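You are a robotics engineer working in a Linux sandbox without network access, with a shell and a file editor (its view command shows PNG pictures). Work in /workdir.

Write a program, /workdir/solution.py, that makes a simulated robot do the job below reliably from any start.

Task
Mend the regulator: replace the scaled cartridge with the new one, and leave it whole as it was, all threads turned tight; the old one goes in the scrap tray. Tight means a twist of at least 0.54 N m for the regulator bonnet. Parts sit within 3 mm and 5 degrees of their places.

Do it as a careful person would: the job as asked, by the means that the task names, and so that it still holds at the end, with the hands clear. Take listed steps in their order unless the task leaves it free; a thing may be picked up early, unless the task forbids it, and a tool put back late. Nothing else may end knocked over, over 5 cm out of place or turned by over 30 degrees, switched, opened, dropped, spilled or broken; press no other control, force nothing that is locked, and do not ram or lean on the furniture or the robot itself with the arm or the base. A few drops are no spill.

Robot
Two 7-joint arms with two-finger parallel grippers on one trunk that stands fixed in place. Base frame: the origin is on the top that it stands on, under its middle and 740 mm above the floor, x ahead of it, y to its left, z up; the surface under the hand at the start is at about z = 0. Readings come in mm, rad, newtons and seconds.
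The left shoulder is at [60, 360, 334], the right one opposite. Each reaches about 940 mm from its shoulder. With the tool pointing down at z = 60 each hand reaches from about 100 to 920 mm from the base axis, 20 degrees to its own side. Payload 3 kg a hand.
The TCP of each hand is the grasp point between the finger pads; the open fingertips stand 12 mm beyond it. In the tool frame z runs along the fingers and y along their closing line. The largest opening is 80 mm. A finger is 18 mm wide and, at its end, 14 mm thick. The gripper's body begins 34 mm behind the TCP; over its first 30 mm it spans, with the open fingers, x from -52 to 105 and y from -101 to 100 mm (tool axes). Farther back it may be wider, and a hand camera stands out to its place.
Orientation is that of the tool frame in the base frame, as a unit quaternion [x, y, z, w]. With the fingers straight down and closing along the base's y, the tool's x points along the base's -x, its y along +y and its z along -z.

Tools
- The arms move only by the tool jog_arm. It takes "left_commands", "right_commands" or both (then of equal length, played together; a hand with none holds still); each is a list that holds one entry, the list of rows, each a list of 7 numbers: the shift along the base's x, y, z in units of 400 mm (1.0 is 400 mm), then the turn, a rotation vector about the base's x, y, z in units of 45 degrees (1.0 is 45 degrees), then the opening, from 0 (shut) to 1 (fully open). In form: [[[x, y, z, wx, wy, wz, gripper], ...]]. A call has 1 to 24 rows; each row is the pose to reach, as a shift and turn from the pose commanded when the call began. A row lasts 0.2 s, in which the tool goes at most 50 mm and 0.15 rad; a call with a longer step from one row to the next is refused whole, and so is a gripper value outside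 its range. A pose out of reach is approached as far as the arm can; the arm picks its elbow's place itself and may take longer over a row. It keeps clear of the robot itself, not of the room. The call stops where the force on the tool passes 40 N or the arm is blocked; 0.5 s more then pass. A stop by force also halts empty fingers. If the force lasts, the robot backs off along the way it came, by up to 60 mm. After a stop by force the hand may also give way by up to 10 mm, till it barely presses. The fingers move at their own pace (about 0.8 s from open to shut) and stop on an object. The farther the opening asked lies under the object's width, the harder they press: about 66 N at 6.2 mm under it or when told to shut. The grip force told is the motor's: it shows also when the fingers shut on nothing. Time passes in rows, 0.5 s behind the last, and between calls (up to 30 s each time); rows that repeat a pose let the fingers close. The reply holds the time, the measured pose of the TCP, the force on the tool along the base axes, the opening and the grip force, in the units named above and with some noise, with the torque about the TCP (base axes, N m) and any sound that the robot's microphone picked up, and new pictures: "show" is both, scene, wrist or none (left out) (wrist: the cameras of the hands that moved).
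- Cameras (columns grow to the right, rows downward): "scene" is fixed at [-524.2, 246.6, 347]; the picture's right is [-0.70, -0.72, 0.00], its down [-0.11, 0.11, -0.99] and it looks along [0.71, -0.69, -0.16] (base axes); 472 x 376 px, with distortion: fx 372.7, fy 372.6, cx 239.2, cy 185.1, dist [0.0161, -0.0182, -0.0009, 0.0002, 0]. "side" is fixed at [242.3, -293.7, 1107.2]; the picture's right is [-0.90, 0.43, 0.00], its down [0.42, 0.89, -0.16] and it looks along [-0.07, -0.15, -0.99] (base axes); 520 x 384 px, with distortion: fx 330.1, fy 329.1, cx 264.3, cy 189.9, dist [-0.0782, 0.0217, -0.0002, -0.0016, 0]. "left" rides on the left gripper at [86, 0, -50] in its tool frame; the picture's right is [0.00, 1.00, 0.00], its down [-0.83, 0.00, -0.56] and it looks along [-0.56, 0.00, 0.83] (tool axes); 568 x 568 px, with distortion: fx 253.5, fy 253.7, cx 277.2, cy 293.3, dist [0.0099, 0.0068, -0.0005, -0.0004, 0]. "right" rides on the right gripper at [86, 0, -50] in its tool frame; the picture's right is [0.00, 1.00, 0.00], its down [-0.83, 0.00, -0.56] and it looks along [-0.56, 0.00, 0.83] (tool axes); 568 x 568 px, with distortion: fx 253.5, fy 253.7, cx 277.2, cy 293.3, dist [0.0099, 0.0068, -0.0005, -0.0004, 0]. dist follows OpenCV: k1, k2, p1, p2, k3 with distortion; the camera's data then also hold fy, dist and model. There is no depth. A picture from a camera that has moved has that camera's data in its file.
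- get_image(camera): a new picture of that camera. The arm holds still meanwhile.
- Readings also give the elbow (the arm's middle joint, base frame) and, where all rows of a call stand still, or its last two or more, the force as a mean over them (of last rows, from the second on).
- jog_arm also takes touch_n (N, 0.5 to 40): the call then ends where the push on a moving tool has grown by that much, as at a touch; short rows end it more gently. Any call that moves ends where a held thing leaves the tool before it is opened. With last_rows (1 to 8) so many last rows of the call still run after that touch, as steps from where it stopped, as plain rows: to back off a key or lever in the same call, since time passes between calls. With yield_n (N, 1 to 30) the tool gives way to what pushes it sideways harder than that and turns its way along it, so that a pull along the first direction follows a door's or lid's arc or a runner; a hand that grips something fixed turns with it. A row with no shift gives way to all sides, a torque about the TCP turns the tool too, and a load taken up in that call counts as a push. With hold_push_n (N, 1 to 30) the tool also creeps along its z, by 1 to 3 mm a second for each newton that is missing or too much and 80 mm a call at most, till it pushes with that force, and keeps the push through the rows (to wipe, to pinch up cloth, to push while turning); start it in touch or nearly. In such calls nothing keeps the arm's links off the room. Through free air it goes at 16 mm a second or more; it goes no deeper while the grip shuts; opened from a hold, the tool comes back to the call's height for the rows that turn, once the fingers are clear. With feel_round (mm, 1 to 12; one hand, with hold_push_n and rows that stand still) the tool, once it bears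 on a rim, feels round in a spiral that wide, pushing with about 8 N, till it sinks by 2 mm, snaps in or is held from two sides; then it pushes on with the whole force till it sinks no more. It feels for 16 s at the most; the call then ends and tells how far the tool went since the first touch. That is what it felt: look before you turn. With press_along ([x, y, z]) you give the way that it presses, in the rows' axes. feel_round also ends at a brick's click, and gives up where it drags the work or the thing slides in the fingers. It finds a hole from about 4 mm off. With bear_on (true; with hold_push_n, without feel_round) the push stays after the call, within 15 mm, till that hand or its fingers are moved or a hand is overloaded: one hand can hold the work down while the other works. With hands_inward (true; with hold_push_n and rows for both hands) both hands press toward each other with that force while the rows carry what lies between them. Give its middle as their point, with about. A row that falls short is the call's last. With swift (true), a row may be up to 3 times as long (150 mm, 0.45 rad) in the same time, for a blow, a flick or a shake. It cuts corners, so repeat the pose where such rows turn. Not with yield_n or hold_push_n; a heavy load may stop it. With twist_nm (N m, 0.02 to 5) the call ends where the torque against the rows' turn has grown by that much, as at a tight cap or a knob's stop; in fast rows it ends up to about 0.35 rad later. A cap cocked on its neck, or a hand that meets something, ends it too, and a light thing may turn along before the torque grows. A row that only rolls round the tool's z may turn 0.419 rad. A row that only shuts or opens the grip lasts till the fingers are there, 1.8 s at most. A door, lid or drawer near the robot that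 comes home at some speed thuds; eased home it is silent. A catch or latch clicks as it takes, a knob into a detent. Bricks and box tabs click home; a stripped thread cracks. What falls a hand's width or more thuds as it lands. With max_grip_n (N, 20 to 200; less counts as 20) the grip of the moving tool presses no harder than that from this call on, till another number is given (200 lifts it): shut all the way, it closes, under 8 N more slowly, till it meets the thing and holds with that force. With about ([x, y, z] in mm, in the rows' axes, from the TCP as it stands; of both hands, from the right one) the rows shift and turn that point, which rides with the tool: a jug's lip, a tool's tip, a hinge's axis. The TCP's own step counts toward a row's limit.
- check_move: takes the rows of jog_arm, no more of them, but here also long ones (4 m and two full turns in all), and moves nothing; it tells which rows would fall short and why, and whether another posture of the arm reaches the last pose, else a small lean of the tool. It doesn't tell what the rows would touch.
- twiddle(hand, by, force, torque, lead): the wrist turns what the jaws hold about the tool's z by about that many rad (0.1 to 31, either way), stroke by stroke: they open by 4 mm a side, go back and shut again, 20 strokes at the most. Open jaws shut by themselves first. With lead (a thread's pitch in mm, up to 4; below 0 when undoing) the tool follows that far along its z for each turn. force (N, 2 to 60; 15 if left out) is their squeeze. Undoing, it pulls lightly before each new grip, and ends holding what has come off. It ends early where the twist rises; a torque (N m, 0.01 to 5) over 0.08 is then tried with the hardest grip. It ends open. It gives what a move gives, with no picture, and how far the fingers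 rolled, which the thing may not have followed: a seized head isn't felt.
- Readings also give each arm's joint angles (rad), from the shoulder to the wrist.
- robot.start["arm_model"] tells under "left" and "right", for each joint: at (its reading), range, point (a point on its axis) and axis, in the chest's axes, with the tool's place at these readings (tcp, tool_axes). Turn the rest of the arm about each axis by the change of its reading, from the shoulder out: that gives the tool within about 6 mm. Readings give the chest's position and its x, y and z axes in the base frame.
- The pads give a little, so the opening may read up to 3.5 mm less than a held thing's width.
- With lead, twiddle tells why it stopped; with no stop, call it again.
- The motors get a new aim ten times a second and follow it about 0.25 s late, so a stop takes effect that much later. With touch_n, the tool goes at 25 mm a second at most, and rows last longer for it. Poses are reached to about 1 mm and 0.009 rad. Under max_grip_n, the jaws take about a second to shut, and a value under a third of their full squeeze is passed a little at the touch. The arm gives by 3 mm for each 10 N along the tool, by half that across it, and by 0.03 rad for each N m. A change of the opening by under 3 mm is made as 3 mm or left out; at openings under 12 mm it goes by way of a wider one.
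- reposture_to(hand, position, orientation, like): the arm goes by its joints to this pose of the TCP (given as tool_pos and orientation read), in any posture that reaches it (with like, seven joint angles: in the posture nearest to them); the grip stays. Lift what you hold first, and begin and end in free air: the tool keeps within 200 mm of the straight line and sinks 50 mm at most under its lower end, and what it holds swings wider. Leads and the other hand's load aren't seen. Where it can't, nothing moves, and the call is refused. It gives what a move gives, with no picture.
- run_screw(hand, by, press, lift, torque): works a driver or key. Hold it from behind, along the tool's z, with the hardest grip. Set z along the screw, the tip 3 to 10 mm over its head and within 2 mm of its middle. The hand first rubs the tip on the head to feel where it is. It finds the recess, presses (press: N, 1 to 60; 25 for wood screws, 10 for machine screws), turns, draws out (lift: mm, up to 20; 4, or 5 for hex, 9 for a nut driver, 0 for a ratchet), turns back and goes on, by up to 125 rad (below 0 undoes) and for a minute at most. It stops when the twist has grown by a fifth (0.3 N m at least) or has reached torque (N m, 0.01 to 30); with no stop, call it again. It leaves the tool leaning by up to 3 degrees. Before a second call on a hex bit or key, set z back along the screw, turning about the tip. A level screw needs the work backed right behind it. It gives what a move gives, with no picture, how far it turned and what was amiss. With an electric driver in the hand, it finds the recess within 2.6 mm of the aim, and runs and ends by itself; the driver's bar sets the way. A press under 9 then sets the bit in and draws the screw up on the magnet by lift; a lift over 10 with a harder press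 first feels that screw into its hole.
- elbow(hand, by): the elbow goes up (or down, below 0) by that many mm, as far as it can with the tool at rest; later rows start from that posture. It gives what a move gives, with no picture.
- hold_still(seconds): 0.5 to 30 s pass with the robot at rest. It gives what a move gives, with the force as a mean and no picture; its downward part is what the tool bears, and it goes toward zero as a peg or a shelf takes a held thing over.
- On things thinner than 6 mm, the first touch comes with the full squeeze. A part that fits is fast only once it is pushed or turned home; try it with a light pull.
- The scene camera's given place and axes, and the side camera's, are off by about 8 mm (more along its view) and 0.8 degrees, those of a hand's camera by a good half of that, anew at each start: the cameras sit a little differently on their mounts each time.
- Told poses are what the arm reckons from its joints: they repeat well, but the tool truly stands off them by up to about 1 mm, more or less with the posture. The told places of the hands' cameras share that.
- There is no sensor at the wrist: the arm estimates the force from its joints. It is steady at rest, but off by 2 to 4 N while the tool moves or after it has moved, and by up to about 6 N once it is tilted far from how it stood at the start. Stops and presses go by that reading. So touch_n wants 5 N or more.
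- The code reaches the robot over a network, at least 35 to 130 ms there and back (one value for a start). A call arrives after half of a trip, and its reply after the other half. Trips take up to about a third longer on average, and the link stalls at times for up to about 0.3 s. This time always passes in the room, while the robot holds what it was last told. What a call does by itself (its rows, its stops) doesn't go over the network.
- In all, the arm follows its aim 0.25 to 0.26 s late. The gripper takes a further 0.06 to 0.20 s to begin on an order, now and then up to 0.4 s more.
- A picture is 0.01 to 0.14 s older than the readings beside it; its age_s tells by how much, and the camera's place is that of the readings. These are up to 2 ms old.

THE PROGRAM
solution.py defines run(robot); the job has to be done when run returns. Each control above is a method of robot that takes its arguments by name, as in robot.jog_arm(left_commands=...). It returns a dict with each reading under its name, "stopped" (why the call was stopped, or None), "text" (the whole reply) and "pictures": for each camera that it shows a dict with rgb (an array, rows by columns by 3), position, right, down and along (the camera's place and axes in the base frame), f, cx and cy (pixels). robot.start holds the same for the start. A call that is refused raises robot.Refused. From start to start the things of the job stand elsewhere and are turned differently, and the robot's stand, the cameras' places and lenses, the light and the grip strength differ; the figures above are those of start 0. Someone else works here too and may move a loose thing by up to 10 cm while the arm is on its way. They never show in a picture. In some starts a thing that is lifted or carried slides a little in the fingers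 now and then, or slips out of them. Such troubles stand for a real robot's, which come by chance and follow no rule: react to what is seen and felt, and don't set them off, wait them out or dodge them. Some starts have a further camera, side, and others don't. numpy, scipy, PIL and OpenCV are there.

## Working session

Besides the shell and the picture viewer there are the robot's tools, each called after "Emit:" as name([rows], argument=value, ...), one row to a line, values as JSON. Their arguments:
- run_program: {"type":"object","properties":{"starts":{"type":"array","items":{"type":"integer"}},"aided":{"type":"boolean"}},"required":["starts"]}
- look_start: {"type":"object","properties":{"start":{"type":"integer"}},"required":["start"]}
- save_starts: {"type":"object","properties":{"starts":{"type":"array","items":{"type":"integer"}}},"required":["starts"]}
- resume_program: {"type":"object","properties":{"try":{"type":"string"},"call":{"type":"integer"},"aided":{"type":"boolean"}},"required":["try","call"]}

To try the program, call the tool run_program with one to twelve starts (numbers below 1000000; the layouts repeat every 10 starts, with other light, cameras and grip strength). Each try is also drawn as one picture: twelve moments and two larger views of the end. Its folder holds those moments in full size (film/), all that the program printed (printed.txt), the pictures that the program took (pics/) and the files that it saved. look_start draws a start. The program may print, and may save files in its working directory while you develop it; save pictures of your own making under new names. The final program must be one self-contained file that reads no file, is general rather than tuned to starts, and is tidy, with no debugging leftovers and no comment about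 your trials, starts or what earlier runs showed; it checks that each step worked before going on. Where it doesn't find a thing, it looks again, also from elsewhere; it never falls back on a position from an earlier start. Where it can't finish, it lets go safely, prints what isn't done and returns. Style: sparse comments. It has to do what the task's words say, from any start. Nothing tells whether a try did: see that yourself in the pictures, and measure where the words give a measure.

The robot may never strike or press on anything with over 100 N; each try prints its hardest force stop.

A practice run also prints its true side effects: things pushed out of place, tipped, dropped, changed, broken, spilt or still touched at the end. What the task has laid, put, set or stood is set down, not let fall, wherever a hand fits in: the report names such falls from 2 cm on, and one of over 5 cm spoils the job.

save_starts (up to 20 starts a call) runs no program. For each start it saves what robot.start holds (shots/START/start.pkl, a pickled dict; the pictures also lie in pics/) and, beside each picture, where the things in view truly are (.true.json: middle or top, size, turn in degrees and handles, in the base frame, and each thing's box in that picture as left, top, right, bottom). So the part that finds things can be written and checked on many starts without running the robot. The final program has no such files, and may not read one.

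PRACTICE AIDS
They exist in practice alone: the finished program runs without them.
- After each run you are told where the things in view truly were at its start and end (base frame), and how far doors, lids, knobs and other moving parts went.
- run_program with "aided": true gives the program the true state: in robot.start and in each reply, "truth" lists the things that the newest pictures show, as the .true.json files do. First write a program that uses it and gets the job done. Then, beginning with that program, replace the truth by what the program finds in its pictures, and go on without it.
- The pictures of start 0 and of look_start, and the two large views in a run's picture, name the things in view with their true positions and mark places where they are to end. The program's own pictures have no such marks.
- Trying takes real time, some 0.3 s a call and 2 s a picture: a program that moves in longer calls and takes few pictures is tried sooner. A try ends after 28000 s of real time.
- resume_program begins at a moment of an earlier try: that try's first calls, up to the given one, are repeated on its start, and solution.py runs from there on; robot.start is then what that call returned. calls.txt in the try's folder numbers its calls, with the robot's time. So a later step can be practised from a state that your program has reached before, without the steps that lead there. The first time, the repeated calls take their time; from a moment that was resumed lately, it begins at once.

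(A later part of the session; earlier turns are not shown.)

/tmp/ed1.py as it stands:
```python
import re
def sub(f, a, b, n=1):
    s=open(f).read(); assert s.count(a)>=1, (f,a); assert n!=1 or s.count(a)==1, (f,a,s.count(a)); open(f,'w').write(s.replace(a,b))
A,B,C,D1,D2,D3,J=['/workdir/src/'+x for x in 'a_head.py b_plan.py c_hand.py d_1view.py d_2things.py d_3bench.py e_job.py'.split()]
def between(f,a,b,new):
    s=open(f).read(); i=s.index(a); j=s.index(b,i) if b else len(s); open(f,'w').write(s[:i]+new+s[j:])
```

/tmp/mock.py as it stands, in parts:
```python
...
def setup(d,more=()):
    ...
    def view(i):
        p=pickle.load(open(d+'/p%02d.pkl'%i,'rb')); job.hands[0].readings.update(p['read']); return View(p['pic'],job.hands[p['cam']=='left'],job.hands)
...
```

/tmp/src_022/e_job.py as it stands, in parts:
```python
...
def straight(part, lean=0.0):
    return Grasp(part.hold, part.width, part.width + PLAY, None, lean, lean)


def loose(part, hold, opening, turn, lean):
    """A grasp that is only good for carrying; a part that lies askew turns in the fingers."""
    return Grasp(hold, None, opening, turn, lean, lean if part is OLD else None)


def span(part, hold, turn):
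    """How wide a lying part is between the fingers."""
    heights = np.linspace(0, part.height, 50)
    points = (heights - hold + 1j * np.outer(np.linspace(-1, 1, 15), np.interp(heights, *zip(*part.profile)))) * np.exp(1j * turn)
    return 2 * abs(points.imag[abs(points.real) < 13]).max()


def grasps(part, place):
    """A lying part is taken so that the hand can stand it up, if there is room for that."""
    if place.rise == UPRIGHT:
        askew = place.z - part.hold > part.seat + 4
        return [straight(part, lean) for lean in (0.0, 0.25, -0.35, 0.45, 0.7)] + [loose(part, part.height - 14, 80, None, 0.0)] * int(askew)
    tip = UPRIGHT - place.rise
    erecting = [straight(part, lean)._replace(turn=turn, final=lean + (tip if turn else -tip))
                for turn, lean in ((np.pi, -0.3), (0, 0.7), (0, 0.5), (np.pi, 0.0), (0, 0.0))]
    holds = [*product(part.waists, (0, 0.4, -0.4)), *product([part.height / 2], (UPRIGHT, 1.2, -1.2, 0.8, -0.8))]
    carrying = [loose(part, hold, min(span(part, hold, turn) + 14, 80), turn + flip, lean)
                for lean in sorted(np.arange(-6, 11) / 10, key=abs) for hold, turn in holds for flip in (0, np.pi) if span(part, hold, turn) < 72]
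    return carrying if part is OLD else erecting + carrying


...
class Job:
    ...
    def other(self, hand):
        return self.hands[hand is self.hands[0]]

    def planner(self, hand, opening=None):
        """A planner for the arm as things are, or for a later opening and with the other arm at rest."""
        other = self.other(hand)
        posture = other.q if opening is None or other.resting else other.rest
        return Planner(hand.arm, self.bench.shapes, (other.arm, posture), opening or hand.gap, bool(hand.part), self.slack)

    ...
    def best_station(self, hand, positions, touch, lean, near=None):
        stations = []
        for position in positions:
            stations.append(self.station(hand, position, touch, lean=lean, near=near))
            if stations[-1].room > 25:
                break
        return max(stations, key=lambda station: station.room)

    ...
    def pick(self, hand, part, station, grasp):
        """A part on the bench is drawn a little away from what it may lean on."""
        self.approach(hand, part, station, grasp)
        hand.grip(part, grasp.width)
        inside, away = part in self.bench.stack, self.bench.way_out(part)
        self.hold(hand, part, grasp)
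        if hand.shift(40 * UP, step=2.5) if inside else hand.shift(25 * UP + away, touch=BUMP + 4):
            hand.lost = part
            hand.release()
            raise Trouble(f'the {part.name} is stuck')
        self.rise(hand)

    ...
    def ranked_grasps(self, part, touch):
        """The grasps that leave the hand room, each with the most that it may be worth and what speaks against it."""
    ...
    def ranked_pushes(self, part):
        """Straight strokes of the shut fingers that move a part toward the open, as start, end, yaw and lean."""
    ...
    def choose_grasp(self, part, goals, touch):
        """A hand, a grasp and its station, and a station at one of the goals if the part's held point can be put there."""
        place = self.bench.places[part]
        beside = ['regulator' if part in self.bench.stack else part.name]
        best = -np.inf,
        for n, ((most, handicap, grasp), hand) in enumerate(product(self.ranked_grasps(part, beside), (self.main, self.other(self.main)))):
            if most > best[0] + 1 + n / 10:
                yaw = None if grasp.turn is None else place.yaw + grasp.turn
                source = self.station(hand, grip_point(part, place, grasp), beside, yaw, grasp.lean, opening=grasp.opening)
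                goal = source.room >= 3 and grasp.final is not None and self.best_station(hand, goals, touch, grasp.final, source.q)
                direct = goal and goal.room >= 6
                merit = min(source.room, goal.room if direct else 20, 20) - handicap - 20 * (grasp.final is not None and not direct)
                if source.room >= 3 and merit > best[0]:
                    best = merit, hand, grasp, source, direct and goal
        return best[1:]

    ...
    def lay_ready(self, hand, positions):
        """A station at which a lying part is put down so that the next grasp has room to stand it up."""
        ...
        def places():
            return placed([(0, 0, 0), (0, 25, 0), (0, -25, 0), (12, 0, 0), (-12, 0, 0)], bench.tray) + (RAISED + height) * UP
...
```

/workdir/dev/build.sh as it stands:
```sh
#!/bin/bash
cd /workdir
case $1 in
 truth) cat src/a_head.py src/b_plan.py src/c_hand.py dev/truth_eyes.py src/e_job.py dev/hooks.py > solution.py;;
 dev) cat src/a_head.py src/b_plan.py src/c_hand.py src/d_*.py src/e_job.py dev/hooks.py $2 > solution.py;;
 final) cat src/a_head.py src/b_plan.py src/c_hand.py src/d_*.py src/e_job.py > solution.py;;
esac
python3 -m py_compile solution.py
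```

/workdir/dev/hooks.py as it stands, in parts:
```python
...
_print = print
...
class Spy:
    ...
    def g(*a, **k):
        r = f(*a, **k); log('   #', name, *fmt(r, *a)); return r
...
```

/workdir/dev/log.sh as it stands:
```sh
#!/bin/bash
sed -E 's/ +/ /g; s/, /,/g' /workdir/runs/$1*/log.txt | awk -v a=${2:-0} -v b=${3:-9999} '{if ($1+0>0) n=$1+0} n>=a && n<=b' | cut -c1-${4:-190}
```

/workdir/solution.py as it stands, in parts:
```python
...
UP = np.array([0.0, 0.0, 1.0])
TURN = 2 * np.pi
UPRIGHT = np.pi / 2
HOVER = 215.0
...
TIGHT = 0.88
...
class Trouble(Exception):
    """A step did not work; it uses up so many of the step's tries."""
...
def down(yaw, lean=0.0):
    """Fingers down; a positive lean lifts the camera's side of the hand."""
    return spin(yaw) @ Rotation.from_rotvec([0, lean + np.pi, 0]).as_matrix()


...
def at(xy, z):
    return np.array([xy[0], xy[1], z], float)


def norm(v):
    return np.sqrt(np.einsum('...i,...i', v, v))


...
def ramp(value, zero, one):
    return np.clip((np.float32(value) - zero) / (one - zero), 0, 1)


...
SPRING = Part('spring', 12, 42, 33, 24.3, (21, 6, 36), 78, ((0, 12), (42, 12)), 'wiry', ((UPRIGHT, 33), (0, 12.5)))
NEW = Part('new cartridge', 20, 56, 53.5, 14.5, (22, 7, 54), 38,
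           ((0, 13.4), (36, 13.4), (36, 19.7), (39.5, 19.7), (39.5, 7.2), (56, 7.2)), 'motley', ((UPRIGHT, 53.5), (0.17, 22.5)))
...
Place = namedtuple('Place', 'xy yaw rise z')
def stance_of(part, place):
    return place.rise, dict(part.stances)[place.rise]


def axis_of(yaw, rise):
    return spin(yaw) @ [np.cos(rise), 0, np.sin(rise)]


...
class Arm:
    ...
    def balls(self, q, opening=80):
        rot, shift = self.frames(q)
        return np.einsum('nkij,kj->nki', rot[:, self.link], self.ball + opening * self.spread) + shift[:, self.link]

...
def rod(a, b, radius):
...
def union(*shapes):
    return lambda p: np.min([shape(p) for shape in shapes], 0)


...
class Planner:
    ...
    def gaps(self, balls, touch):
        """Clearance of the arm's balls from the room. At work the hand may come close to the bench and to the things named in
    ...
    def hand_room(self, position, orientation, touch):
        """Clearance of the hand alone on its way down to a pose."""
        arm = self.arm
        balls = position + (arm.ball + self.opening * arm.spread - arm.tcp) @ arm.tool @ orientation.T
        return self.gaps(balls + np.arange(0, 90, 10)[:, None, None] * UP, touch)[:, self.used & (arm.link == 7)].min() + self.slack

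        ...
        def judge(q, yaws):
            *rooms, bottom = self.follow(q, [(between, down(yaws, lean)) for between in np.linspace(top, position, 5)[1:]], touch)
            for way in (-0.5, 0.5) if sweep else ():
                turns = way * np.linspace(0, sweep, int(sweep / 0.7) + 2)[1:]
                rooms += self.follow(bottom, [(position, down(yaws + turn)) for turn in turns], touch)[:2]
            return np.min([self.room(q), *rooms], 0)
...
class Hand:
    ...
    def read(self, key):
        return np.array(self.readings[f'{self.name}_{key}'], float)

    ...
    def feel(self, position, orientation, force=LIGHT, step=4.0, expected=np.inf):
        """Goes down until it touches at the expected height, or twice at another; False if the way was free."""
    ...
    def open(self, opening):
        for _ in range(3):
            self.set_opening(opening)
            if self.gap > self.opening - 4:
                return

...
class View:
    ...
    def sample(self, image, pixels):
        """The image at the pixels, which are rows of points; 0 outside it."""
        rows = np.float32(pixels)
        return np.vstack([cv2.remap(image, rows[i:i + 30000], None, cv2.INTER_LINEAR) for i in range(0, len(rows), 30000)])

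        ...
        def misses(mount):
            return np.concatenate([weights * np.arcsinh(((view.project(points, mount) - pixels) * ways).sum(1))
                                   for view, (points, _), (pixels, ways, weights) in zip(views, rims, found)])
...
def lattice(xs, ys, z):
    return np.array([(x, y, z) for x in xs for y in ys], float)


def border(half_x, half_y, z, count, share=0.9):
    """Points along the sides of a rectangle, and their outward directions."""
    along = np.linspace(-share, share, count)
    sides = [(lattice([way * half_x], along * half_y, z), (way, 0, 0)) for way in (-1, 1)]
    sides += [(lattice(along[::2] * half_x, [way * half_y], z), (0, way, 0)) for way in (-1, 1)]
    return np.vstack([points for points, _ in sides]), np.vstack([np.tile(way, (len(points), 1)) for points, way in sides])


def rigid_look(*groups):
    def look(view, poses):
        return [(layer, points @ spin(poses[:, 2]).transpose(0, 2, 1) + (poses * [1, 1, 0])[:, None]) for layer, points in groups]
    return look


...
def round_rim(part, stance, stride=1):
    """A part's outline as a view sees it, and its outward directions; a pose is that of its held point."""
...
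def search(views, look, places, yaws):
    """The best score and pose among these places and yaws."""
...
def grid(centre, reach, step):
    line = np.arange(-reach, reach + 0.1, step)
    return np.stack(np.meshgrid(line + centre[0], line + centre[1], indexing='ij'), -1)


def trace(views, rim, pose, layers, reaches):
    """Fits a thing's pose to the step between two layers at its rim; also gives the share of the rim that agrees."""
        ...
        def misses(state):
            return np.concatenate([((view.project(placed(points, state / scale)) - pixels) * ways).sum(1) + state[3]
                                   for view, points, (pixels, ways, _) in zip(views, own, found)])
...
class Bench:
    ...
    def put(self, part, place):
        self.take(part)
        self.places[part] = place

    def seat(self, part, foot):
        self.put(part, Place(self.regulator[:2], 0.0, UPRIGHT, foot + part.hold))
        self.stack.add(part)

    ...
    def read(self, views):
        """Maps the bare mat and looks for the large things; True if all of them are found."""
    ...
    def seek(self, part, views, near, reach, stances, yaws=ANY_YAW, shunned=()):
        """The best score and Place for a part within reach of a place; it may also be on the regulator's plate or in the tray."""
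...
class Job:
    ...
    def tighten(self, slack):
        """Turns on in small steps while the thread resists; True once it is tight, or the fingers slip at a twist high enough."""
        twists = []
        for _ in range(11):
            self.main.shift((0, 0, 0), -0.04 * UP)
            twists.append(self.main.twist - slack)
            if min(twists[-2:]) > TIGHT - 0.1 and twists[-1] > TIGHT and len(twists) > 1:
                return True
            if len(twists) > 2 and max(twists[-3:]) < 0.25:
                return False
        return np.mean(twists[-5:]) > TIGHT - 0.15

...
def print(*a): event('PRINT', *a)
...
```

```bash
cd /workdir; dev/log.sh 023_start146 170 250 150 | grep  'screw_on r\|screw_on l\|tighten\|grip ' | cut -c1-125; cat runs/023_start146/printed.txt; ls runs/023_start146 | grep -v pkl
```

```text
185 screw_on>fit>fetch>lift>pick>grip r t463 [289.6,-40.4,56.0] y146.0 F [-1.6,-1.4,-1.0] T 0.25 g 33.8 
204 screw_on>regrip>grip r t503 [200.7,150.3,127.1] y-88.2 F [-2.1,-0.3,-1.5] T 0.13 g 33.8 
205 screw_on r t507 [200.7,150.5,126.2] y122.5 F [-2.0,-1.3,-0.9] T 0.04 g 33.8 
208 screw_on>regrip>grip r t515 [200.9,150.5,126.2] y-88.2 F [-0.3,-1.9,-2.0] T -0.02 g 33.8 
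209 screw_on r t520 [200.7,150.3,125.2] y122.5 F [-1.9,-1.8,1.1] T -0.04 g 33.8 
212 screw_on>regrip>grip r t528 [200.8,150.3,125.6] y-88.2 F [-1.9,-0.9,-1.6] T -0.05 g 33.8 
213 screw_on r t533 [200.6,150.5,124.5] y122.8 F [-2.4,-3.6,0.1] T 0.07 g 33.8 
216 screw_on>regrip>grip r t541 [200.8,150.1,124.9] y-88.1 F [-0.3,-0.5,-3.4] T 0.08 g 33.8 
217 screw_on r t546 [200.6,150.9,123.9] y122.8 F [-2.4,1.8,0.9] T 0.02 g 33.8 
220 screw_on>regrip>grip r t554 [200.8,150.0,123.5] y-88.1 F [-2.5,-1.6,-1.8] T 0.13 g 33.8 
221 screw_on r t558 [200.4,150.7,122.8] y122.5 F [-1.7,1.7,-1.8] T 0.07 g 33.8 
224 screw_on>regrip>grip r t565 [200.7,150.2,122.8] y-88.2 F [-0.7,-0.3,-3.1] T -0.01 g 33.8 
225 screw_on r t570 [200.5,150.8,122.1] y122.5 F [-5.3,1.7,0.9] T 0.06 g 33.8 
228 screw_on>regrip>grip r t578 [200.9,150.5,121.8] y-88.1 F [0.2,-0.8,-1.8] T 0.15 g 33.8 
229 screw_on r t583 [200.8,150.2,121.1] y150.3 F [-1.3,-1.3,-1.5] T 0.07 g 33.8 
230 screw_on r t584 [200.7,150.2,121.0] y122.8 F [-1.5,-1.3,-4.0] T -0.13 g 33.8 
233 screw_on>regrip>grip r t592 [200.8,150.4,120.9] y-88.2 F [-1.1,-2.8,-0.8] T -0.04 g 33.8 
234 screw_on r t594 [200.8,150.4,120.8] y-102.8 F [-2.7,-2.3,-2.3] T -0.37 g 33.8 STOP
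235 screw_on>tighten r t595 [200.8,150.4,120.8] y-103.6 F [-3.2,-2.6,-1.9] T 0.35 g 33.8 
236 screw_on>tighten r t596 [200.8,150.4,120.8] y-105.8 F [-1.3,-3.1,-1.4] T 0.47 g 33.8 
237 screw_on>tighten r t597 [200.8,150.4,120.8] y-108.0 F [-0.2,-2.2,-2.0] T 0.62 g 33.8 
238 screw_on>tighten r t598 [200.8,150.4,120.8] y-110.0 F [-1.0,-1.5,-1.4] T 0.71 g 33.8 
239 screw_on>tighten r t599 [200.8,150.4,120.8] y-112.3 F [-1.8,-1.4,-0.4] T 0.83 g 33.8 
240 screw_on>tighten r t600 [200.8,150.4,120.8] y-114.4 F [-1.0,-1.7,0.2] T 0.86 g 33.8 
241 screw_on>tighten r t601 [200.9,150.4,120.7] y-116.5 F [-0.4,-2.2,-0.5] T 0.9 g 33.8 
242 screw_on>tighten r t602 [200.9,150.4,120.7] y-118.9 F [-0.7,-1.6,-2.2] T 0.9 g 34.0 
243 screw_on>tighten r t603 [200.9,150.5,120.7] y-121.5 F [-1.6,-0.5,-0.9] T 0.91 g 34.0 
244 screw_on>tighten r t604 [200.9,150.5,120.7] y-123.9 F [-1.9,-0.3,-1.2] T 0.69 g 34.2 
245 screw_on>tighten r t604 [201.0,150.5,120.7] y-126.3 F [-1.6,-1.2,-1.8] T 0.58 g 34.0 
END t610 calls 249 cpu 61
calls.txt
film
film.png
log.txt
pics
printed.txt
solution.py
```

```bash
cd /workdir; python3 - <<'E'
exec(open('/tmp/ed1.py').read())
sub(J,"return np.mean(twists[-5:]) > TIGHT - 0.15","return np.mean(sorted(twists)[-5:]) > TIGHT - 0.12")
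E
grep -H '!! EXC' runs/*/log.txt | cut -c1-220 | tail; grep -il crack runs/*/log.txt; dev/build.sh final; wc solution.py; awk 'length>130 {print FILENAME": "FNR": "length}' solution.py | wc -l; awk 'length>140 {print FNR": "length": "$0}' solution.py; python3 -m pyflakes solution.py 2>&1 | head; python3 - <<'E'
import re,ast,collections
s=open('/workdir/solution.py').read()
names=collections.Counter(re.findall(r'[A-Za-z_]\w*',s))
t=ast.parse(s)
for n in ast.walk(t):
    if isinstance(n,(ast.FunctionDef,ast.ClassDef)) and names[n.name]<2: print('unused',n.name)
    if isinstance(n,ast.Name) and isinstance(n.ctx,ast.Store) and names[n.id]<2: print('unused',n.id)
    if isinstance(n,ast.Attribute) and isinstance(n.ctx,ast.Store) and names[n.attr]<2: print('unused attr',n.attr)
    if isinstance(n,ast.alias) and names[n.asname or n.name]<2: print('unused import',n.name)
for l in "thing mat wiry black lit white dull brass plain grey brown motley unknown ground".split(): print(l,s.count("'%s'"%l),end='; ')
E
```

```text
runs/011_start22/log.txt:!! EXC Trouble('a place is out of the clear reach of the arm') ['run', 'run', 'run', 'park', 'visit']
runs/011_start24/log.txt:!! EXC Trouble('a place is out of the clear reach of the arm') ['run', 'run', 'fit_bonnet', 'pick', 'visit']
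runs/011_start25/log.txt:!! EXC Lost('the new cartridge slipped out of the fingers') ['visit', 'travel', '<genexpr>', 'step', 'call']
runs/011_start29/log.txt:!! EXC Trouble('the right arm did not keep to its path') ['run', 'run', 'fit_new', 'visit', 'travel']
runs/011_start30/log.txt:!! EXC Trouble('a place is out of the clear reach of the arm') ['run', 'run', 'fit_bonnet', 'pick', 'visit']
 1681 10317 86486 solution.py
35
689: 148:     hand.mount = max((np.array([x, y, z, 0, 0, 0.]) for x in range(-16, 17, 2) for y in range(-16, 17, 2) for z in range(-24, 25, 6)), key=likeness)
727: 141: TRAY_LOOK = rigid_look(('grey', border(42, 57, 20, 5)[0]), ('thing', lattice((-20, 20), (-30, 0, 30), 4)), ('mat', border(58, 73, 20, 5)[0]))
749: 141:     surface = (rings[:, None, :1] - part.height / 2) * [1, 0, 0] + rings[:, None, 1:] * axis_of(np.arange(120) * TURN / 120, 0)[:, [2, 0, 1]]
784: 142:         groups = [('unknown', np.hstack([points - 3 * outward, core])), (part.colour, points - 4 * outward), ('ground', points + 4 * outward)]
832: 144:         state = least_squares(lambda state: np.r_[weights * np.arcsinh(misses(state) / max(0.7, reach / 4)), (state - start) / [20, 20, 20, 1]],
1070: 141:         return [straight(part, lean) for lean in (0.0, 0.25, -0.35, 0.45, 0.7)] + [loose(part, part.height - 14, 80, None, 0.0)] * int(askew)
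1076: 146:                 for lean in sorted(np.arange(-6, 11) / 10, key=abs) for hold, turn in holds for flip in (0, np.pi) if span(part, hold, turn) < 72]
1208: 143:         score, place = max((bench.seek(NEW, [view], bench.regulator, 800, NEW.stances[:1]) for view in self.views), key=lambda found: found[0])
1368: 157:             way = [(between, orientation) for between in np.linspace([at(start, HOVER), start, end], [start, end, at(end, HOVER)], 4, axis=1).reshape(-1, 3)]
python3.13: No module named pyflakes
thing 5; mat 9; wiry 2; black 2; lit 3; white 3; dull 2; brass 4; plain 2; grey 4; brown 2; motley 2; unknown 3; ground 2; 
```

```bash
cd /workdir; for f in src/*.py; do awk -v f=$f 'length>130 {print f":"FNR":"$0}' $f; done
```

```text
src/a_head.py:78:              ((0, 27.5), (13, 27.5), (36, 17), (60, 17), (60, 9.5), (75, 9.5), (75, 3), (82, 3)), 'brass', ((UPRIGHT, 56), (-0.21, 18)))
src/b_plan.py:185:        self.shapes = {**shapes, 'bases': union(*(rod(at(each.shoulder, 70), at(each.shoulder, 150), 94) for each in (arm, other[0])))}
src/b_plan.py:205:        return self.gaps(balls + np.arange(0, 90, 10)[:, None, None] * UP, touch)[:, self.used & (arm.link == 7)].min() + self.slack
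src/b_plan.py:244:        """Evolves postures for a position, and the yaw if none is given; gives the best one with its yaw and its room by judge."""
src/c_hand.py:56:        rows = [[*map(float, shift / 400), *map(float, turn / (np.pi / 4)), self.opening / 80] for shift, turn in zip(shifts, turns)]
src/d_1view.py:32:        flat = cv2.undistortPoints(((pixels - self.middle) / self.focal).reshape(-1, 1, 2), np.eye(3), self.lens).reshape(pixels.shape)
src/d_1view.py:51:        black, white, bluish = ramp(light, -0.45, -1.0), tinted * (1 - brass) * ramp(light, -0.15, 0.2), ramp(blue - red, 0.2, 0.45)
src/d_1view.py:84:                balls.append(np.c_[hand.pos + (hand.grasp.point + along * hand.grasp.axis) @ hand.rot.T, np.full(5, hand.part.radius + 5)])
src/d_1view.py:96:        """Looks along each outward direction for the step from the inner layer to the outer; gives places, directions and weights."""
src/d_1view.py:101:        inside, outside, clear = (np.cumsum(self.sample(image, lines), 1) for image in (self.layers[inner], self.layers[outer], self.clear))
src/d_1view.py:125:    hand.mount = max((np.array([x, y, z, 0, 0, 0.]) for x in range(-16, 17, 2) for y in range(-16, 17, 2) for z in range(-24, 25, 6)), key=likeness)
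src/d_2things.py:28:REGULATOR_LOOK = rigid_look(('brass', np.vstack([lattice([0], (-80, -60, -35, 35, 60, 80), 48), [(0, 0, z) for z in (70, 100, 125)]])),
src/d_2things.py:30:TRAY_LOOK = rigid_look(('grey', border(42, 57, 20, 5)[0]), ('thing', lattice((-20, 20), (-30, 0, 30), 4)), ('mat', border(58, 73, 20, 5)[0]))
src/d_2things.py:52:    surface = (rings[:, None, :1] - part.height / 2) * [1, 0, 0] + rings[:, None, 1:] * axis_of(np.arange(120) * TURN / 120, 0)[:, [2, 0, 1]]
src/d_2things.py:87:        groups = [('unknown', np.hstack([points - 3 * outward, core])), (part.colour, points - 4 * outward), ('ground', points + 4 * outward)]
src/d_2things.py:101:        hits = hits + np.array([(view.sample(view.layers[layer], pixels) * free).mean(1) for (layer, pixels), free in zip(groups, clear)])
src/d_2things.py:135:        state = least_squares(lambda state: np.r_[weights * np.arcsinh(misses(state) / max(0.7, reach / 4)), (state - start) / [20, 20, 20, 1]],
src/d_2things.py:150:            score, pose = search(views, look, grid(pose, 4, 1).reshape(-1, 2), [0] if upright else pose[2] + np.linspace(-0.2, 0.2, 7))
src/e_job.py:31:        return [straight(part, lean) for lean in (0.0, 0.25, -0.35, 0.45, 0.7)] + [loose(part, part.height - 14, 80, None, 0.0)] * int(askew)
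src/e_job.py:37:                for lean in sorted(np.arange(-6, 11) / 10, key=abs) for hold, turn in holds for flip in (0, np.pi) if span(part, hold, turn) < 72]
src/e_job.py:46:    """The TCP for a grasp. A leaning fingertip is kept off the part's shoulder and off the bench; a loose grasp is a shallow one."""
src/e_job.py:89:        places = [at(hand.arm.shoulder, 440) + 390 * axis_of(angle * np.sign(hand.arm.shoulder[1]), 0) for angle in (1.0, 0.6, 0.2, -0.2)]
src/e_job.py:139:            for height, hand in product((250, 400) if close else (400,), sorted(self.hands, key=lambda hand: norm(hand.pos[:2] - centre))):
src/e_job.py:169:        score, place = max((bench.seek(NEW, [view], bench.regulator, 800, NEW.stances[:1]) for view in self.views), key=lambda found: found[0])
src/e_job.py:241:        pose, _ = trace(views if still else views[-1:], round_rim(part, place[2:]), np.r_[place.xy, place.yaw], ('thing', 'mat'), (5, 3, 2))
src/e_job.py:278:        hand.grasp = grasp._replace(point=point, axis=axis, stance=place._replace(yaw=place.yaw - hand.yaw, z=stance_of(part, place)[1]))
src/e_job.py:301:            room, handicap = 20, 8 * (grasp.final is None) + sum(5 * (grasp[:3] == other[:3]) + 7 * (grasp == other) for other in tried)
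src/e_job.py:321:                    room = min(planner.hand_room(start, down(yaw, lean), []), planner.hand_room(end, down(yaw, lean), [part.name]))
src/e_job.py:329:            way = [(between, orientation) for between in np.linspace([at(start, HOVER), start, end], [start, end, at(end, HOVER)], 4, axis=1).reshape(-1, 3)]
src/e_job.py:345:        for n, ((most, handicap, grasp), hand) in enumerate(product(self.ranked_grasps(part, beside), (self.main, self.other(self.main)))):
src/e_job.py:349:                goal = source.room >= 3 and grasp.final is not None and self.best_station(hand, goals, touch, grasp.final, source.q)
src/e_job.py:351:                merit = min(source.room, goal.room if direct else 20, 20) - handicap - 20 * (grasp.final is not None and not direct)
src/e_job.py:357:        """Picks a part up; gives the hand and its station at a goal. A part that defies the fingers is pushed for the next try."""
src/e_job.py:389:        if not (early or hand.feel(at(position, z), orientation, step=0.8, expected=position[2])) or hand.pos[2] > position[2] + within:
src/e_job.py:417:        station = stance.rise != UPRIGHT and self.lay_ready(hand, positions) or self.best_station(hand, positions, [], hand.grasp.lean)
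```

```bash
cd /workdir; rm -rf /tmp/src_023; cp -r src /tmp/src_023; python3 - <<'E'
exec(open('/tmp/ed1.py').read())
sub(A,"(82, 3)), 'brass', ((UPRIGHT, 56), (-0.21, 18)))","(82, 3)),\n              'brass', ((UPRIGHT, 56), (-0.21, 18)))")
sub(B,"""        self.shapes = {**shapes, 'bases': union(*(rod(at(each.shoulder, 70), at(each.shoulder, 150), 94) for each in (arm, other[0])))}
""","""        bases = [rod(at(each.shoulder, 70), at(each.shoulder, 150), 94) for each in (arm, other[0])]
        self.shapes = {**shapes, 'bases': union(*bases)}
""")
sub(B,"""        return self.gaps(balls + np.arange(0, 90, 10)[:, None, None] * UP, touch)[:, self.used & (arm.link == 7)].min() + self.slack
""","""        gaps = self.gaps(balls + np.arange(0, 90, 10)[:, None, None] * UP, touch)
        return gaps[:, self.used & (arm.link == 7)].min() + self.slack
""")
sub(B,"Evolves postures for a position, and the yaw if none is given; gives the best one with its yaw and its room by judge.","Evolves postures for a position, and the yaw if none is given; gives the best with its yaw and its room by judge.")
sub(C,"""        rows = [[*map(float, shift / 400), *map(float, turn / (np.pi / 4)), self.opening / 80] for shift, turn in zip(shifts, turns)]
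""","""        rows = np.c_[shifts / 400, turns / (np.pi / 4), np.full(len(shifts), self.opening / 80)].tolist()
""")
sub(D1,"""        flat = cv2.undistortPoints(((pixels - self.middle) / self.focal).reshape(-1, 1, 2), np.eye(3), self.lens).reshape(pixels.shape)
""","""        bent = (pixels - self.middle) / self.focal
        flat = cv2.undistortPoints(bent.reshape(-1, 1, 2), np.eye(3), self.lens).reshape(pixels.shape)
""")
sub(D1,"""        black, white, bluish = ramp(light, -0.45, -1.0), tinted * (1 - brass) * ramp(light, -0.15, 0.2), ramp(blue - red, 0.2, 0.45)
""","""        black, white = ramp(light, -0.45, -1.0), tinted * (1 - brass) * ramp(light, -0.15, 0.2)
        bluish = ramp(blue - red, 0.2, 0.45)
""")
sub(D1,"""                balls.append(np.c_[hand.pos + (hand.grasp.point + along * hand.grasp.axis) @ hand.rot.T, np.full(5, hand.part.radius + 5)])
""","""                load = hand.grasp.point + along * hand.grasp.axis
                balls.append(np.c_[hand.pos + load @ hand.rot.T, np.full(5, hand.part.radius + 5)])
""")
sub(D1,"Looks along each outward direction for the step from the inner layer to the outer; gives places, directions and weights.","Looks outward from each point for the step from the inner layer to the outer; gives places, directions and weights.")
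sub(D1,"""        inside, outside, clear = (np.cumsum(self.sample(image, lines), 1) for image in (self.layers[inner], self.layers[outer], self.clear))
""","""        images = self.layers[inner], self.layers[outer], self.clear
        inside, outside, clear = (np.cumsum(self.sample(image, lines), 1) for image in images)
""")
sub(D1,"""    hand.mount = max((np.array([x, y, z, 0, 0, 0.]) for x in range(-16, 17, 2) for y in range(-16, 17, 2) for z in range(-24, 25, 6)), key=likeness)
""","""    shifts = product(range(-16, 17, 2), range(-16, 17, 2), range(-24, 25, 6))
    hand.mount = max((np.r_[shift, np.zeros(3)] for shift in shifts), key=likeness)
""")
sub(D2,"""REGULATOR_LOOK = rigid_look(('brass', np.vstack([lattice([0], (-80, -60, -35, 35, 60, 80), 48), [(0, 0, z) for z in (70, 100, 125)]])),
""","""REGULATOR_LOOK = rigid_look(('brass', np.vstack([lattice([0], (-80, -60, -35, 35, 60, 80), 48), np.outer((70, 100, 125), UP)])),
""")
sub(D2,"(-30, 0, 30), 4)), ('mat', border(58, 73, 20, 5)[0]))","(-30, 0, 30), 4)),\n                       ('mat', border(58, 73, 20, 5)[0]))")
sub(D2,"""    surface = (rings[:, None, :1] - part.height / 2) * [1, 0, 0] + rings[:, None, 1:] * axis_of(np.arange(120) * TURN / 120, 0)[:, [2, 0, 1]]
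""","""    circle = axis_of(np.arange(120) * TURN / 120, 0)[:, [2, 0, 1]]
    surface = (rings[:, None, :1] - part.height / 2) * [1, 0, 0] + rings[:, None, 1:] * circle
""")
sub(D2,"(part.colour, points - 4 * outward), ('ground', points + 4 * outward)]","(part.colour, points - 4 * outward),\n                  ('ground', points + 4 * outward)]")
sub(D2,"""        hits = hits + np.array([(view.sample(view.layers[layer], pixels) * free).mean(1) for (layer, pixels), free in zip(groups, clear)])
""","""        shown = [view.sample(view.layers[layer], pixels) for layer, pixels in groups]
        hits = hits + np.array([(values * free).mean(1) for values, free in zip(shown, clear)])
""")
sub(D2,"""        state = least_squares(lambda state: np.r_[weights * np.arcsinh(misses(state) / max(0.7, reach / 4)), (state - start) / [20, 20, 20, 1]],
                              state, loss='soft_l1').x
""","""
        def costs(state):
            return np.r_[weights * np.arcsinh(misses(state) / max(0.7, reach / 4)), (state - start) / [20, 20, 20, 1]]
        state = least_squares(costs, state, loss='soft_l1').x
""")
sub(D2,"""            score, pose = search(views, look, grid(pose, 4, 1).reshape(-1, 2), [0] if upright else pose[2] + np.linspace(-0.2, 0.2, 7))
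""","""            turns = [0] if upright else pose[2] + np.linspace(-0.2, 0.2, 7)
            score, pose = search(views, look, grid(pose, 4, 1).reshape(-1, 2), turns)
""")
sub(J,"""        askew = place.z - part.hold > part.seat + 4
        return [straight(part, lean) for lean in (0.0, 0.25, -0.35, 0.45, 0.7)] + [loose(part, part.height - 14, 80, None, 0.0)] * int(askew)
""","""        askew = [loose(part, part.height - 14, 80, None, 0.0)] if place.z - part.hold > part.seat + 4 else []
        return [straight(part, lean) for lean in (0.0, 0.25, -0.35, 0.45, 0.7)] + askew
""")
sub(J,"""                for lean in sorted(np.arange(-6, 11) / 10, key=abs) for hold, turn in holds for flip in (0, np.pi) if span(part, hold, turn) < 72]
""","""                for lean, (hold, turn), flip in product(sorted(np.arange(-6, 11) / 10, key=abs), holds, (0, np.pi))
                if span(part, hold, turn) < 72]
""")
sub(J,"The TCP for a grasp. A leaning fingertip is kept off the part's shoulder and off the bench; a loose grasp is a shallow one.","The TCP for a grasp. A leaning fingertip is kept off the part's shoulder and off the bench; a loose grasp is shallow.")
sub(J,"""        places = [at(hand.arm.shoulder, 440) + 390 * axis_of(angle * np.sign(hand.arm.shoulder[1]), 0) for angle in (1.0, 0.6, 0.2, -0.2)]
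""","""        places = at(hand.arm.shoulder, 440) + 390 * axis_of(np.sign(hand.arm.shoulder[1]) * np.array([1.0, 0.6, 0.2, -0.2]), 0)
""")
sub(J,"""            for height, hand in product((250, 400) if close else (400,), sorted(self.hands, key=lambda hand: norm(hand.pos[:2] - centre))):
""","""            hands = sorted(self.hands, key=lambda hand: norm(hand.pos[:2] - centre))
            for height, hand in product((250, 400) if close else (400,), hands):
""")
sub(J,"""        score, place = max((bench.seek(NEW, [view], bench.regulator, 800, NEW.stances[:1]) for view in self.views), key=lambda found: found[0])
""","""        glimpses = [bench.seek(NEW, [view], bench.regulator, 800, NEW.stances[:1]) for view in self.views]
        score, place = max(glimpses, key=lambda found: found[0])
""")
sub(J,"""        pose, _ = trace(views if still else views[-1:], round_rim(part, place[2:]), np.r_[place.xy, place.yaw], ('thing', 'mat'), (5, 3, 2))
""","""        rim = round_rim(part, place[2:])
        pose, _ = trace(views if still else views[-1:], rim, np.r_[place.xy, place.yaw], ('thing', 'mat'), (5, 3, 2))
""")
sub(J,"""        hand.grasp = grasp._replace(point=point, axis=axis, stance=place._replace(yaw=place.yaw - hand.yaw, z=stance_of(part, place)[1]))
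""","""        stance = place._replace(yaw=place.yaw - hand.yaw, z=stance_of(part, place)[1])
        hand.grasp = grasp._replace(point=point, axis=axis, stance=stance)
""")
sub(J,"""            room, handicap = 20, 8 * (grasp.final is None) + sum(5 * (grasp[:3] == other[:3]) + 7 * (grasp == other) for other in tried)
""","""            room = 20
            handicap = 8 * (grasp.final is None) + sum(5 * (grasp[:3] == other[:3]) + 7 * (grasp == other) for other in tried)
""")
sub(J,"""                    room = min(planner.hand_room(start, down(yaw, lean), []), planner.hand_room(end, down(yaw, lean), [part.name]))
""","""                    orientation = down(yaw, lean)
                    room = min(planner.hand_room(start, orientation, []), planner.hand_room(end, orientation, [part.name]))
""")
sub(J,"""            way = [(between, orientation) for between in np.linspace([at(start, HOVER), start, end], [start, end, at(end, HOVER)], 4, axis=1).reshape(-1, 3)]
""","""            corners = [at(start, HOVER), start, end, at(end, HOVER)]
            way = [(between, orientation) for a, b in zip(corners, corners[1:]) for between in np.linspace(a, b, 4)]
""")
sub(J,"""        best = -np.inf,
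        for n, ((most, handicap, grasp), hand) in enumerate(product(self.ranked_grasps(part, beside), (self.main, self.other(self.main)))):
""","""        best, hands = (-np.inf,), (self.main, self.other(self.main))
        for n, ((most, handicap, grasp), hand) in enumerate(product(self.ranked_grasps(part, beside), hands)):
""")
sub(J,"""                goal = source.room >= 3 and grasp.final is not None and self.best_station(hand, goals, touch, grasp.final, source.q)
                direct = goal and goal.room >= 6
                merit = min(source.room, goal.room if direct else 20, 20) - handicap - 20 * (grasp.final is not None and not direct)
""","""                placing = grasp.final is not None
                goal = source.room >= 3 and placing and self.best_station(hand, goals, touch, grasp.final, source.q)
                direct = goal and goal.room >= 6
                merit = min(source.room, goal.room if direct else 20, 20) - handicap - 20 * (placing and not direct)
""")
sub(J,"Picks a part up; gives the hand and its station at a goal. A part that defies the fingers is pushed for the next try.","Picks a part up; gives the hand and its station at a goal. What defies the fingers is pushed for the next try.")
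sub(J,"""        if not (early or hand.feel(at(position, z), orientation, step=0.8, expected=position[2])) or hand.pos[2] > position[2] + within:
""","""        touched = early or hand.feel(at(position, z), orientation, step=0.8, expected=position[2])
        if not touched or hand.pos[2] > position[2] + within:
""")
sub(J,"""        station = stance.rise != UPRIGHT and self.lay_ready(hand, positions) or self.best_station(hand, positions, [], hand.grasp.lean)
""","""        station = None if stance.rise == UPRIGHT else self.lay_ready(hand, positions)
        station = station or self.best_station(hand, positions, [], hand.grasp.lean)
""")
sub(J,"raise Trouble(f'the {part.name} is stuck')","raise Trouble(f'the {part.name} did not come up')")
E
for f in src/*.py; do awk -v f=$f 'length>130 {print f":"FNR":"$0}' $f; done; dev/build.sh dev
cat > /tmp/k4.py <<'E'
__name__='x'; exec(open('/tmp/mock.py').read())
for s in (72,77):
    job=setup('019_start%d'%s); b=job.bench
    _print(s,b.regulator,b.tray,b.leaflet,b.places[NEW].xy,[h.mount for h in job.hands],[h.rest for h in job.hands])
    pl=Place(b.regulator[:2]+(10,250),0.7,*SPRING.stances[1]); b.put(SPRING,pl)
    _print(len(grasps(SPRING,pl)),[tuple(np.round(g[2][:1]+g[2][2:5],2)) for g in job.ranked_grasps(SPRING,['spring'])[:90:30]],len(job.ranked_pushes(SPRING)))
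    c=job.choose_grasp(SPRING,[at(b.regulator,111)],['regulator']); _print(c[0].name,c[1][:6],c[2].room)
    b.seat(SPRING,108); _print(len(grasps(SPRING,b.places[SPRING])))
E
python3 /tmp/k4.py > /tmp/new.txt 2>&1; cp solution.py /tmp/sol_new.py; cat /tmp/src_023/{a_head,b_plan,c_hand}.py /tmp/src_023/d_*.py /tmp/src_023/e_job.py dev/hooks.py > solution.py; python3 /tmp/k4.py > /tmp/old.txt 2>&1; dev/build.sh dev; diff /tmp/old.txt /tmp/new.txt && echo same; cut -c1-200 /tmp/new.txt
```

```text
same
72 [ 300. -192.    0.] [  76.   -700.      2.72] [ 502.49 -119.27    0.18] [ 148. -186.] [array([-1.75,  2.98,  1.16, -0.34, -0.33, -0.9 ]), array([-0.22, -4.08, -1.27,  0.01,  0.73,  0.79])] [array([
481 [(np.float64(33.0), np.float64(48.3), np.float64(0.0), np.float64(0.0)), (np.float64(6.0), np.float64(38.0), np.float64(0.0), np.float64(0.4)), (np.float64(36.0), np.float64(50.79), np.float64(-0.
left (33, 24.3, 48.3, 3.141592653589793, 0.0, 1.5707963267948966) 12.058146346166396
6
77 [100.   -48.     3.14] [348.   276.     2.83] [-212.22  -49.53    3.22] [247. -90.] [array([-1.66, -1.24, 12.3 ,  0.47, -0.28,  0.04]), array([ 4.91,  1.47, -9.5 , -0.28,  0.56,  4.22])] [array([-0
481 [(np.float64(21.0), np.float64(61.84), np.float64(1.2), np.float64(-0.3))] 0
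right (21.0, None, np.float64(61.84222771806367), 1.2, np.float64(-0.3), None) 4.954400062561035
6
```

```bash
cd /workdir; rm -rf /tmp/src_024; cp -r src /tmp/src_024; dev/build.sh dev dev/drop.py; grep -c INJECT solution.py
```

```text
1
```

Emit:
run_program(starts=[135,150,151,152,153,155,156,158], aided=true)

```text
start 135: the program ran to its end; ended at 366 s after 161 calls; force stops 0; side effects: prv bonnet on the floor; picture: runs/024_start135/film.png
truly, at the start (base frame, mm): new cartridge middle [358.0, -70.0, 28.0], turned 161.0 degrees; regulator bonnet middle [301.0, 150.0, 106.0], turned -90.0 degrees; scrap tray top [73.0, -172.0, 4.0], turned -96.0 degrees; bonnet spanner middle [465.0, -234.0, 22.0], turned -20.0 degrees; tool rest middle [465.0, -234.0, 10.0], turned -20.0 degrees; leaflet middle [506.0, 62.0, 133.0], turned -90.0 degrees
truly, at the end (base frame, mm): new cartridge middle [358.0, -70.0, 28.0], turned 161.0 degrees; regulator spring middle [301.0, 150.0, 99.0], turned -90.0 degrees; regulator bonnet middle [-435.0, -307.0, -718.0], turned -122.0 degrees; scaled cartridge middle [301.0, 150.0, 66.0], turned -90.0 degrees; scrap tray top [74.0, -172.0, 4.0], turned -96.0 degrees; leaflet middle [506.0, 62.0, 133.0], turned -90.0 degrees
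111 TROUBLE the bonnet is not to be seen
111 FIND bonnet None None true [-435.0, -307.0, -718.0] 103 n 111 rel [-736. -457. -718.]
161 TROUBLE the bonnet is not to be seen
161 FIND bonnet None None true [-435.0, -307.0, -718.0] 103 n 161 rel [-736. -457. -718.]
PRINT Stopped, as the bonnet is not to be seen. Not done: take the bonnet off; take the spring out; put the old cartridge in the scrap tray; fit the new cartridge; fit th
END t366 calls 161 cpu 75

start 150: the program ran to its end; ended at 1123 s after 446 calls; force stops 0; side effects: none; picture: runs/024_start150/film.png
truly, at the start (base frame, mm): new cartridge middle [287.0, -401.0, 28.0], turned -56.0 degrees; regulator bonnet middle [251.0, -200.0, 106.0], turned -90.0 degrees; scrap tray top [32.0, -604.0, 4.0], turned -87.0 degrees; leaflet middle [517.0, -283.0, 133.0], turned -71.0 degrees; bonnet spanner middle [238.0, -567.0, 22.0], turned -3.0 degrees; tool rest middle [238.0, -567.0, 10.0], turned -3.0 degrees
truly, at the end (base frame, mm): new cartridge middle [251.0, -200.0, 66.0], turned -175.0 degrees; regulator bonnet middle [251.0, -200.0, 106.0], turned -59.0 degrees; scaled cartridge middle [32.0, -590.0, 22.0], turned -22.0 degrees; scrap tray top [31.0, -604.0, 4.0], turned -87.0 degrees; bonnet spanner middle [238.0, -567.0, 22.0], turned -3.0 degrees
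334 INJECT bonnet [534.2 119.6 139.8]
335 etch>lift>pick>_jr>_maybe ['heard: thud']
337 TROUBLE the bonnet slipped out of the fingers
348 FIND bonnet [515. 113.  21.] -0.2 true [515.0, 115.0, 22.0] 103 n 348 rel [265. 315.  22.]
367 TROUBLE the bonnet cannot be taken all the way
END t1123 calls 446 cpu 170

start 151: the program ran to its end; ended at 1209 s after 509 calls; force stops 2, the hardest at 42 N; side effects: none; picture: runs/024_start151/film.png
truly, at the start (base frame, mm): new cartridge middle [194.0, -94.0, 28.0], turned -177.0 degrees; regulator bonnet middle [301.0, -150.0, 106.0], turned -90.0 degrees; scrap tray top [115.0, -646.0, 4.0], turned -89.0 degrees; leaflet middle [561.0, -161.0, 133.0], turned -75.0 degrees; bonnet spanner middle [289.0, -384.0, 22.0], turned 15.0 degrees; tool rest middle [289.0, -384.0, 10.0], turned 15.0 degrees
truly, at the end (base frame, mm): new cartridge middle [301.0, -150.0, 66.0], turned 70.0 degrees; regulator bonnet middle [301.0, -150.0, 106.0], turned -47.0 degrees; scaled cartridge middle [116.0, -664.0, 22.0], turned -43.0 degrees; scrap tray top [115.0, -646.0, 4.0], turned -89.0 degrees; inlet strainer middle [166.0, 750.0, 12.0], turned -90.0 degrees
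388 INJECT bonnet [605.8 259.7 139.5]
389 etch>lift>pick>_jr>_maybe ['heard: thud']
391 TROUBLE the bonnet slipped out of the fingers
400 FIND bonnet [599. 164.  21.] -0.2 true [598.0, 167.0, 22.0] 103 n 400 rel [297. 318.  22.]
418 TROUBLE the bonnet cannot be taken all the way
END t1209 calls 509 cpu 196

start 152: the program ran to its end; ended at 1500 s after 605 calls; force stops 0; side effects: none; picture: runs/024_start152/film.png
truly, at the start (base frame, mm): new cartridge middle [148.0, -189.0, 28.0], turned -4.0 degrees; regulator bonnet middle [301.0, -200.0, 106.0], turned -90.0 degrees; scrap tray top [74.0, -704.0, 4.0], turned -114.0 degrees; leaflet middle [495.0, -120.0, 133.0], turned -80.0 degrees; bonnet spanner middle [221.0, -471.0, 22.0], turned 2.0 degrees
truly, at the end (base frame, mm): new cartridge middle [301.0, -200.0, 66.0], turned 96.0 degrees; regulator bonnet middle [301.0, -200.0, 106.0], turned 132.0 degrees; scaled cartridge middle [75.0, -703.0, 32.0], turned -142.0 degrees; scrap tray top [74.0, -704.0, 4.0], turned -114.0 degrees
472 >pick>approach>descend>go ["left hand out of reach, approached as far as the arm can: row 1 (row 1: the arm would meet the robot's body; short by 26.0 mm and 0.0 rad)
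473 >pick>approach>descend>go ["left hand out of reach, approached as far as the arm can: row 1 (row 1: the arm would meet the robot's body; short by 24.0 mm and 0.0 rad)
473 TROUBLE the left hand did not reach its aim
505 TROUBLE the bonnet cannot be taken all the way
515 TROUBLE the bonnet has been moved
END t1500 calls 604 cpu 331

start 153: the program ran to its end; ended at 1004 s after 418 calls; force stops 0; side effects: none; picture: runs/024_start153/film.png
truly, at the start (base frame, mm): new cartridge middle [165.0, 62.0, 28.0], turned -28.0 degrees; regulator bonnet middle [301.0, 50.0, 106.0], turned -90.0 degrees; scrap tray top [116.0, -109.0, 4.0], turned 89.0 degrees; bonnet spanner middle [451.0, -310.0, 22.0], turned 0.0 degrees; leaflet middle [583.0, 70.0, 133.0], turned -90.0 degrees; tool rest middle [451.0, -310.0, 10.0], turned 0.0 degrees
truly, at the end (base frame, mm): new cartridge middle [301.0, 51.0, 66.0], turned -32.0 degrees; regulator spring middle [301.0, 50.0, 99.0], turned 168.0 degrees; regulator bonnet middle [301.0, 50.0, 106.0], turned -40.0 degrees; scaled cartridge middle [111.0, -108.0, 32.0], turned -152.0 degrees; scrap tray top [116.0, -109.0, 4.0], turned 89.0 degrees
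307 INJECT bonnet [414.5  46.5 215.2]
308 k>visit>travel>_hs>_maybe ['heard: thud']
310 TROUBLE the bonnet slipped out of the fingers
323 FIND bonnet [399. 116.  21.] -0.2 true [400.0, 115.0, 22.0] 103 n 323 rel [99. 65. 22.]
344 TROUBLE the bonnet cannot be taken all the way
END t1004 calls 418 cpu 143

start 155: the program ran to its end; ended at 1739 s after 664 calls; force stops 0; side effects: none; picture: runs/024_start155/film.png
truly, at the start (base frame, mm): new cartridge middle [358.0, -70.0, 28.0], turned 161.0 degrees; regulator bonnet middle [301.0, 150.0, 106.0], turned -90.0 degrees; scrap tray top [73.0, -172.0, 4.0], turned -96.0 degrees; leaflet middle [506.0, 62.0, 133.0], turned -90.0 degrees; bonnet spanner middle [465.0, -234.0, 22.0], turned -20.0 degrees; tool rest middle [465.0, -234.0, 10.0], turned -20.0 degrees
truly, at the end (base frame, mm): new cartridge middle [301.0, 151.0, 66.0], turned 177.0 degrees; regulator spring middle [301.0, 151.0, 99.0], turned -163.0 degrees; regulator bonnet middle [301.0, 150.0, 106.0], turned -124.0 degrees; scaled cartridge middle [75.0, -148.0, 22.0], turned 21.0 degrees; scrap tray top [73.0, -172.0, 4.0], turned -96.0 degrees
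512 FIND bonnet [114.  64.  21.] -0.2 true [115.0, 63.0, 22.0] 103 n 512 rel [-187.  -86.   22.]
528 it>fetch>park>visit>travel>_hs REFUSED it found no way there; nothing moved
539 TROUBLE the bonnet cannot be taken all the way
560 TROUBLE the bonnet cannot be taken all the way
583 TROUBLE the bonnet cannot be taken all the way
END t1739 calls 659 cpu 428

start 156: the program ran to its end; ended at 1206 s after 474 calls; force stops 0; side effects: none; picture: runs/024_start156/film.png
truly, at the start (base frame, mm): new cartridge middle [293.0, 193.0, 28.0], turned 113.0 degrees; regulator bonnet middle [201.0, 150.0, 106.0], turned -90.0 degrees; scrap tray top [64.0, -172.0, 4.0], turned -81.0 degrees; leaflet middle [518.0, 69.0, 133.0], turned -91.0 degrees; diaphragm box middle [561.0, 650.0, 30.0], turned -86.0 degrees
truly, at the end (base frame, mm): new cartridge middle [201.0, 151.0, 66.0], turned -24.0 degrees; regulator bonnet middle [201.0, 150.0, 106.0], turned 161.0 degrees; scaled cartridge middle [68.0, -172.0, 32.0], turned -22.0 degrees; scrap tray top [64.0, -172.0, 4.0], turned -81.0 degrees
368 k>visit>travel>_hs>_maybe ['heard: thud']
369 MOVED regulator bonnet [482.0, 544.0, 27.0] [377. 651.  22.] 103
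370 MOVED regulator bonnet [377.0, 651.0, 22.0] [371. 650.  22.] 103
370 TROUBLE the bonnet slipped out of the fingers
382 FIND bonnet [374. 650.  21.] -0.2 true [371.0, 650.0, 22.0] 103 n 382 rel [172. 499.  22.]
END t1206 calls 474 cpu 266

start 158: the program ran to its end; ended at 3761 s after 1489 calls; force stops 0; side effects: prv worn was dropped, not set down; picture: runs/024_start158/film.png
truly, at the start (base frame, mm): new cartridge middle [270.0, -399.0, 28.0], turned -41.0 degrees; regulator bonnet middle [251.0, -200.0, 106.0], turned -90.0 degrees; scrap tray top [67.0, -679.0, 4.0], turned -69.0 degrees; leaflet middle [460.0, -60.0, 133.0], turned -69.0 degrees; bonnet spanner middle [302.0, -494.0, 22.0], turned 8.0 degrees; tool rest middle [302.0, -494.0, 10.0], turned 8.0 degrees
truly, at the end (base frame, mm): new cartridge middle [251.0, -201.0, 66.0], turned 84.0 degrees; regulator bonnet middle [251.0, -200.0, 106.0], turned -164.0 degrees; scaled cartridge middle [295.0, -382.0, 18.0], turned 106.0 degrees; scrap tray top [67.0, -679.0, 4.0], turned -69.0 degrees
1347 MOVED regulator bonnet [203.0, -107.0, 25.0] [ 203. -100.   25.] 96
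1348 TROUBLE the bonnet slipped out of the fingers
1364 FIND bonnet [ 202. -102.   26.] -0.2 true [203.0, -100.0, 25.0] 96 n 1364 rel [-48. 100.  25.]
1390 TROUBLE the bonnet cannot be taken all the way
1411 TROUBLE the bonnet cannot be taken all the way
END t3761 calls 1488 cpu 1648
```

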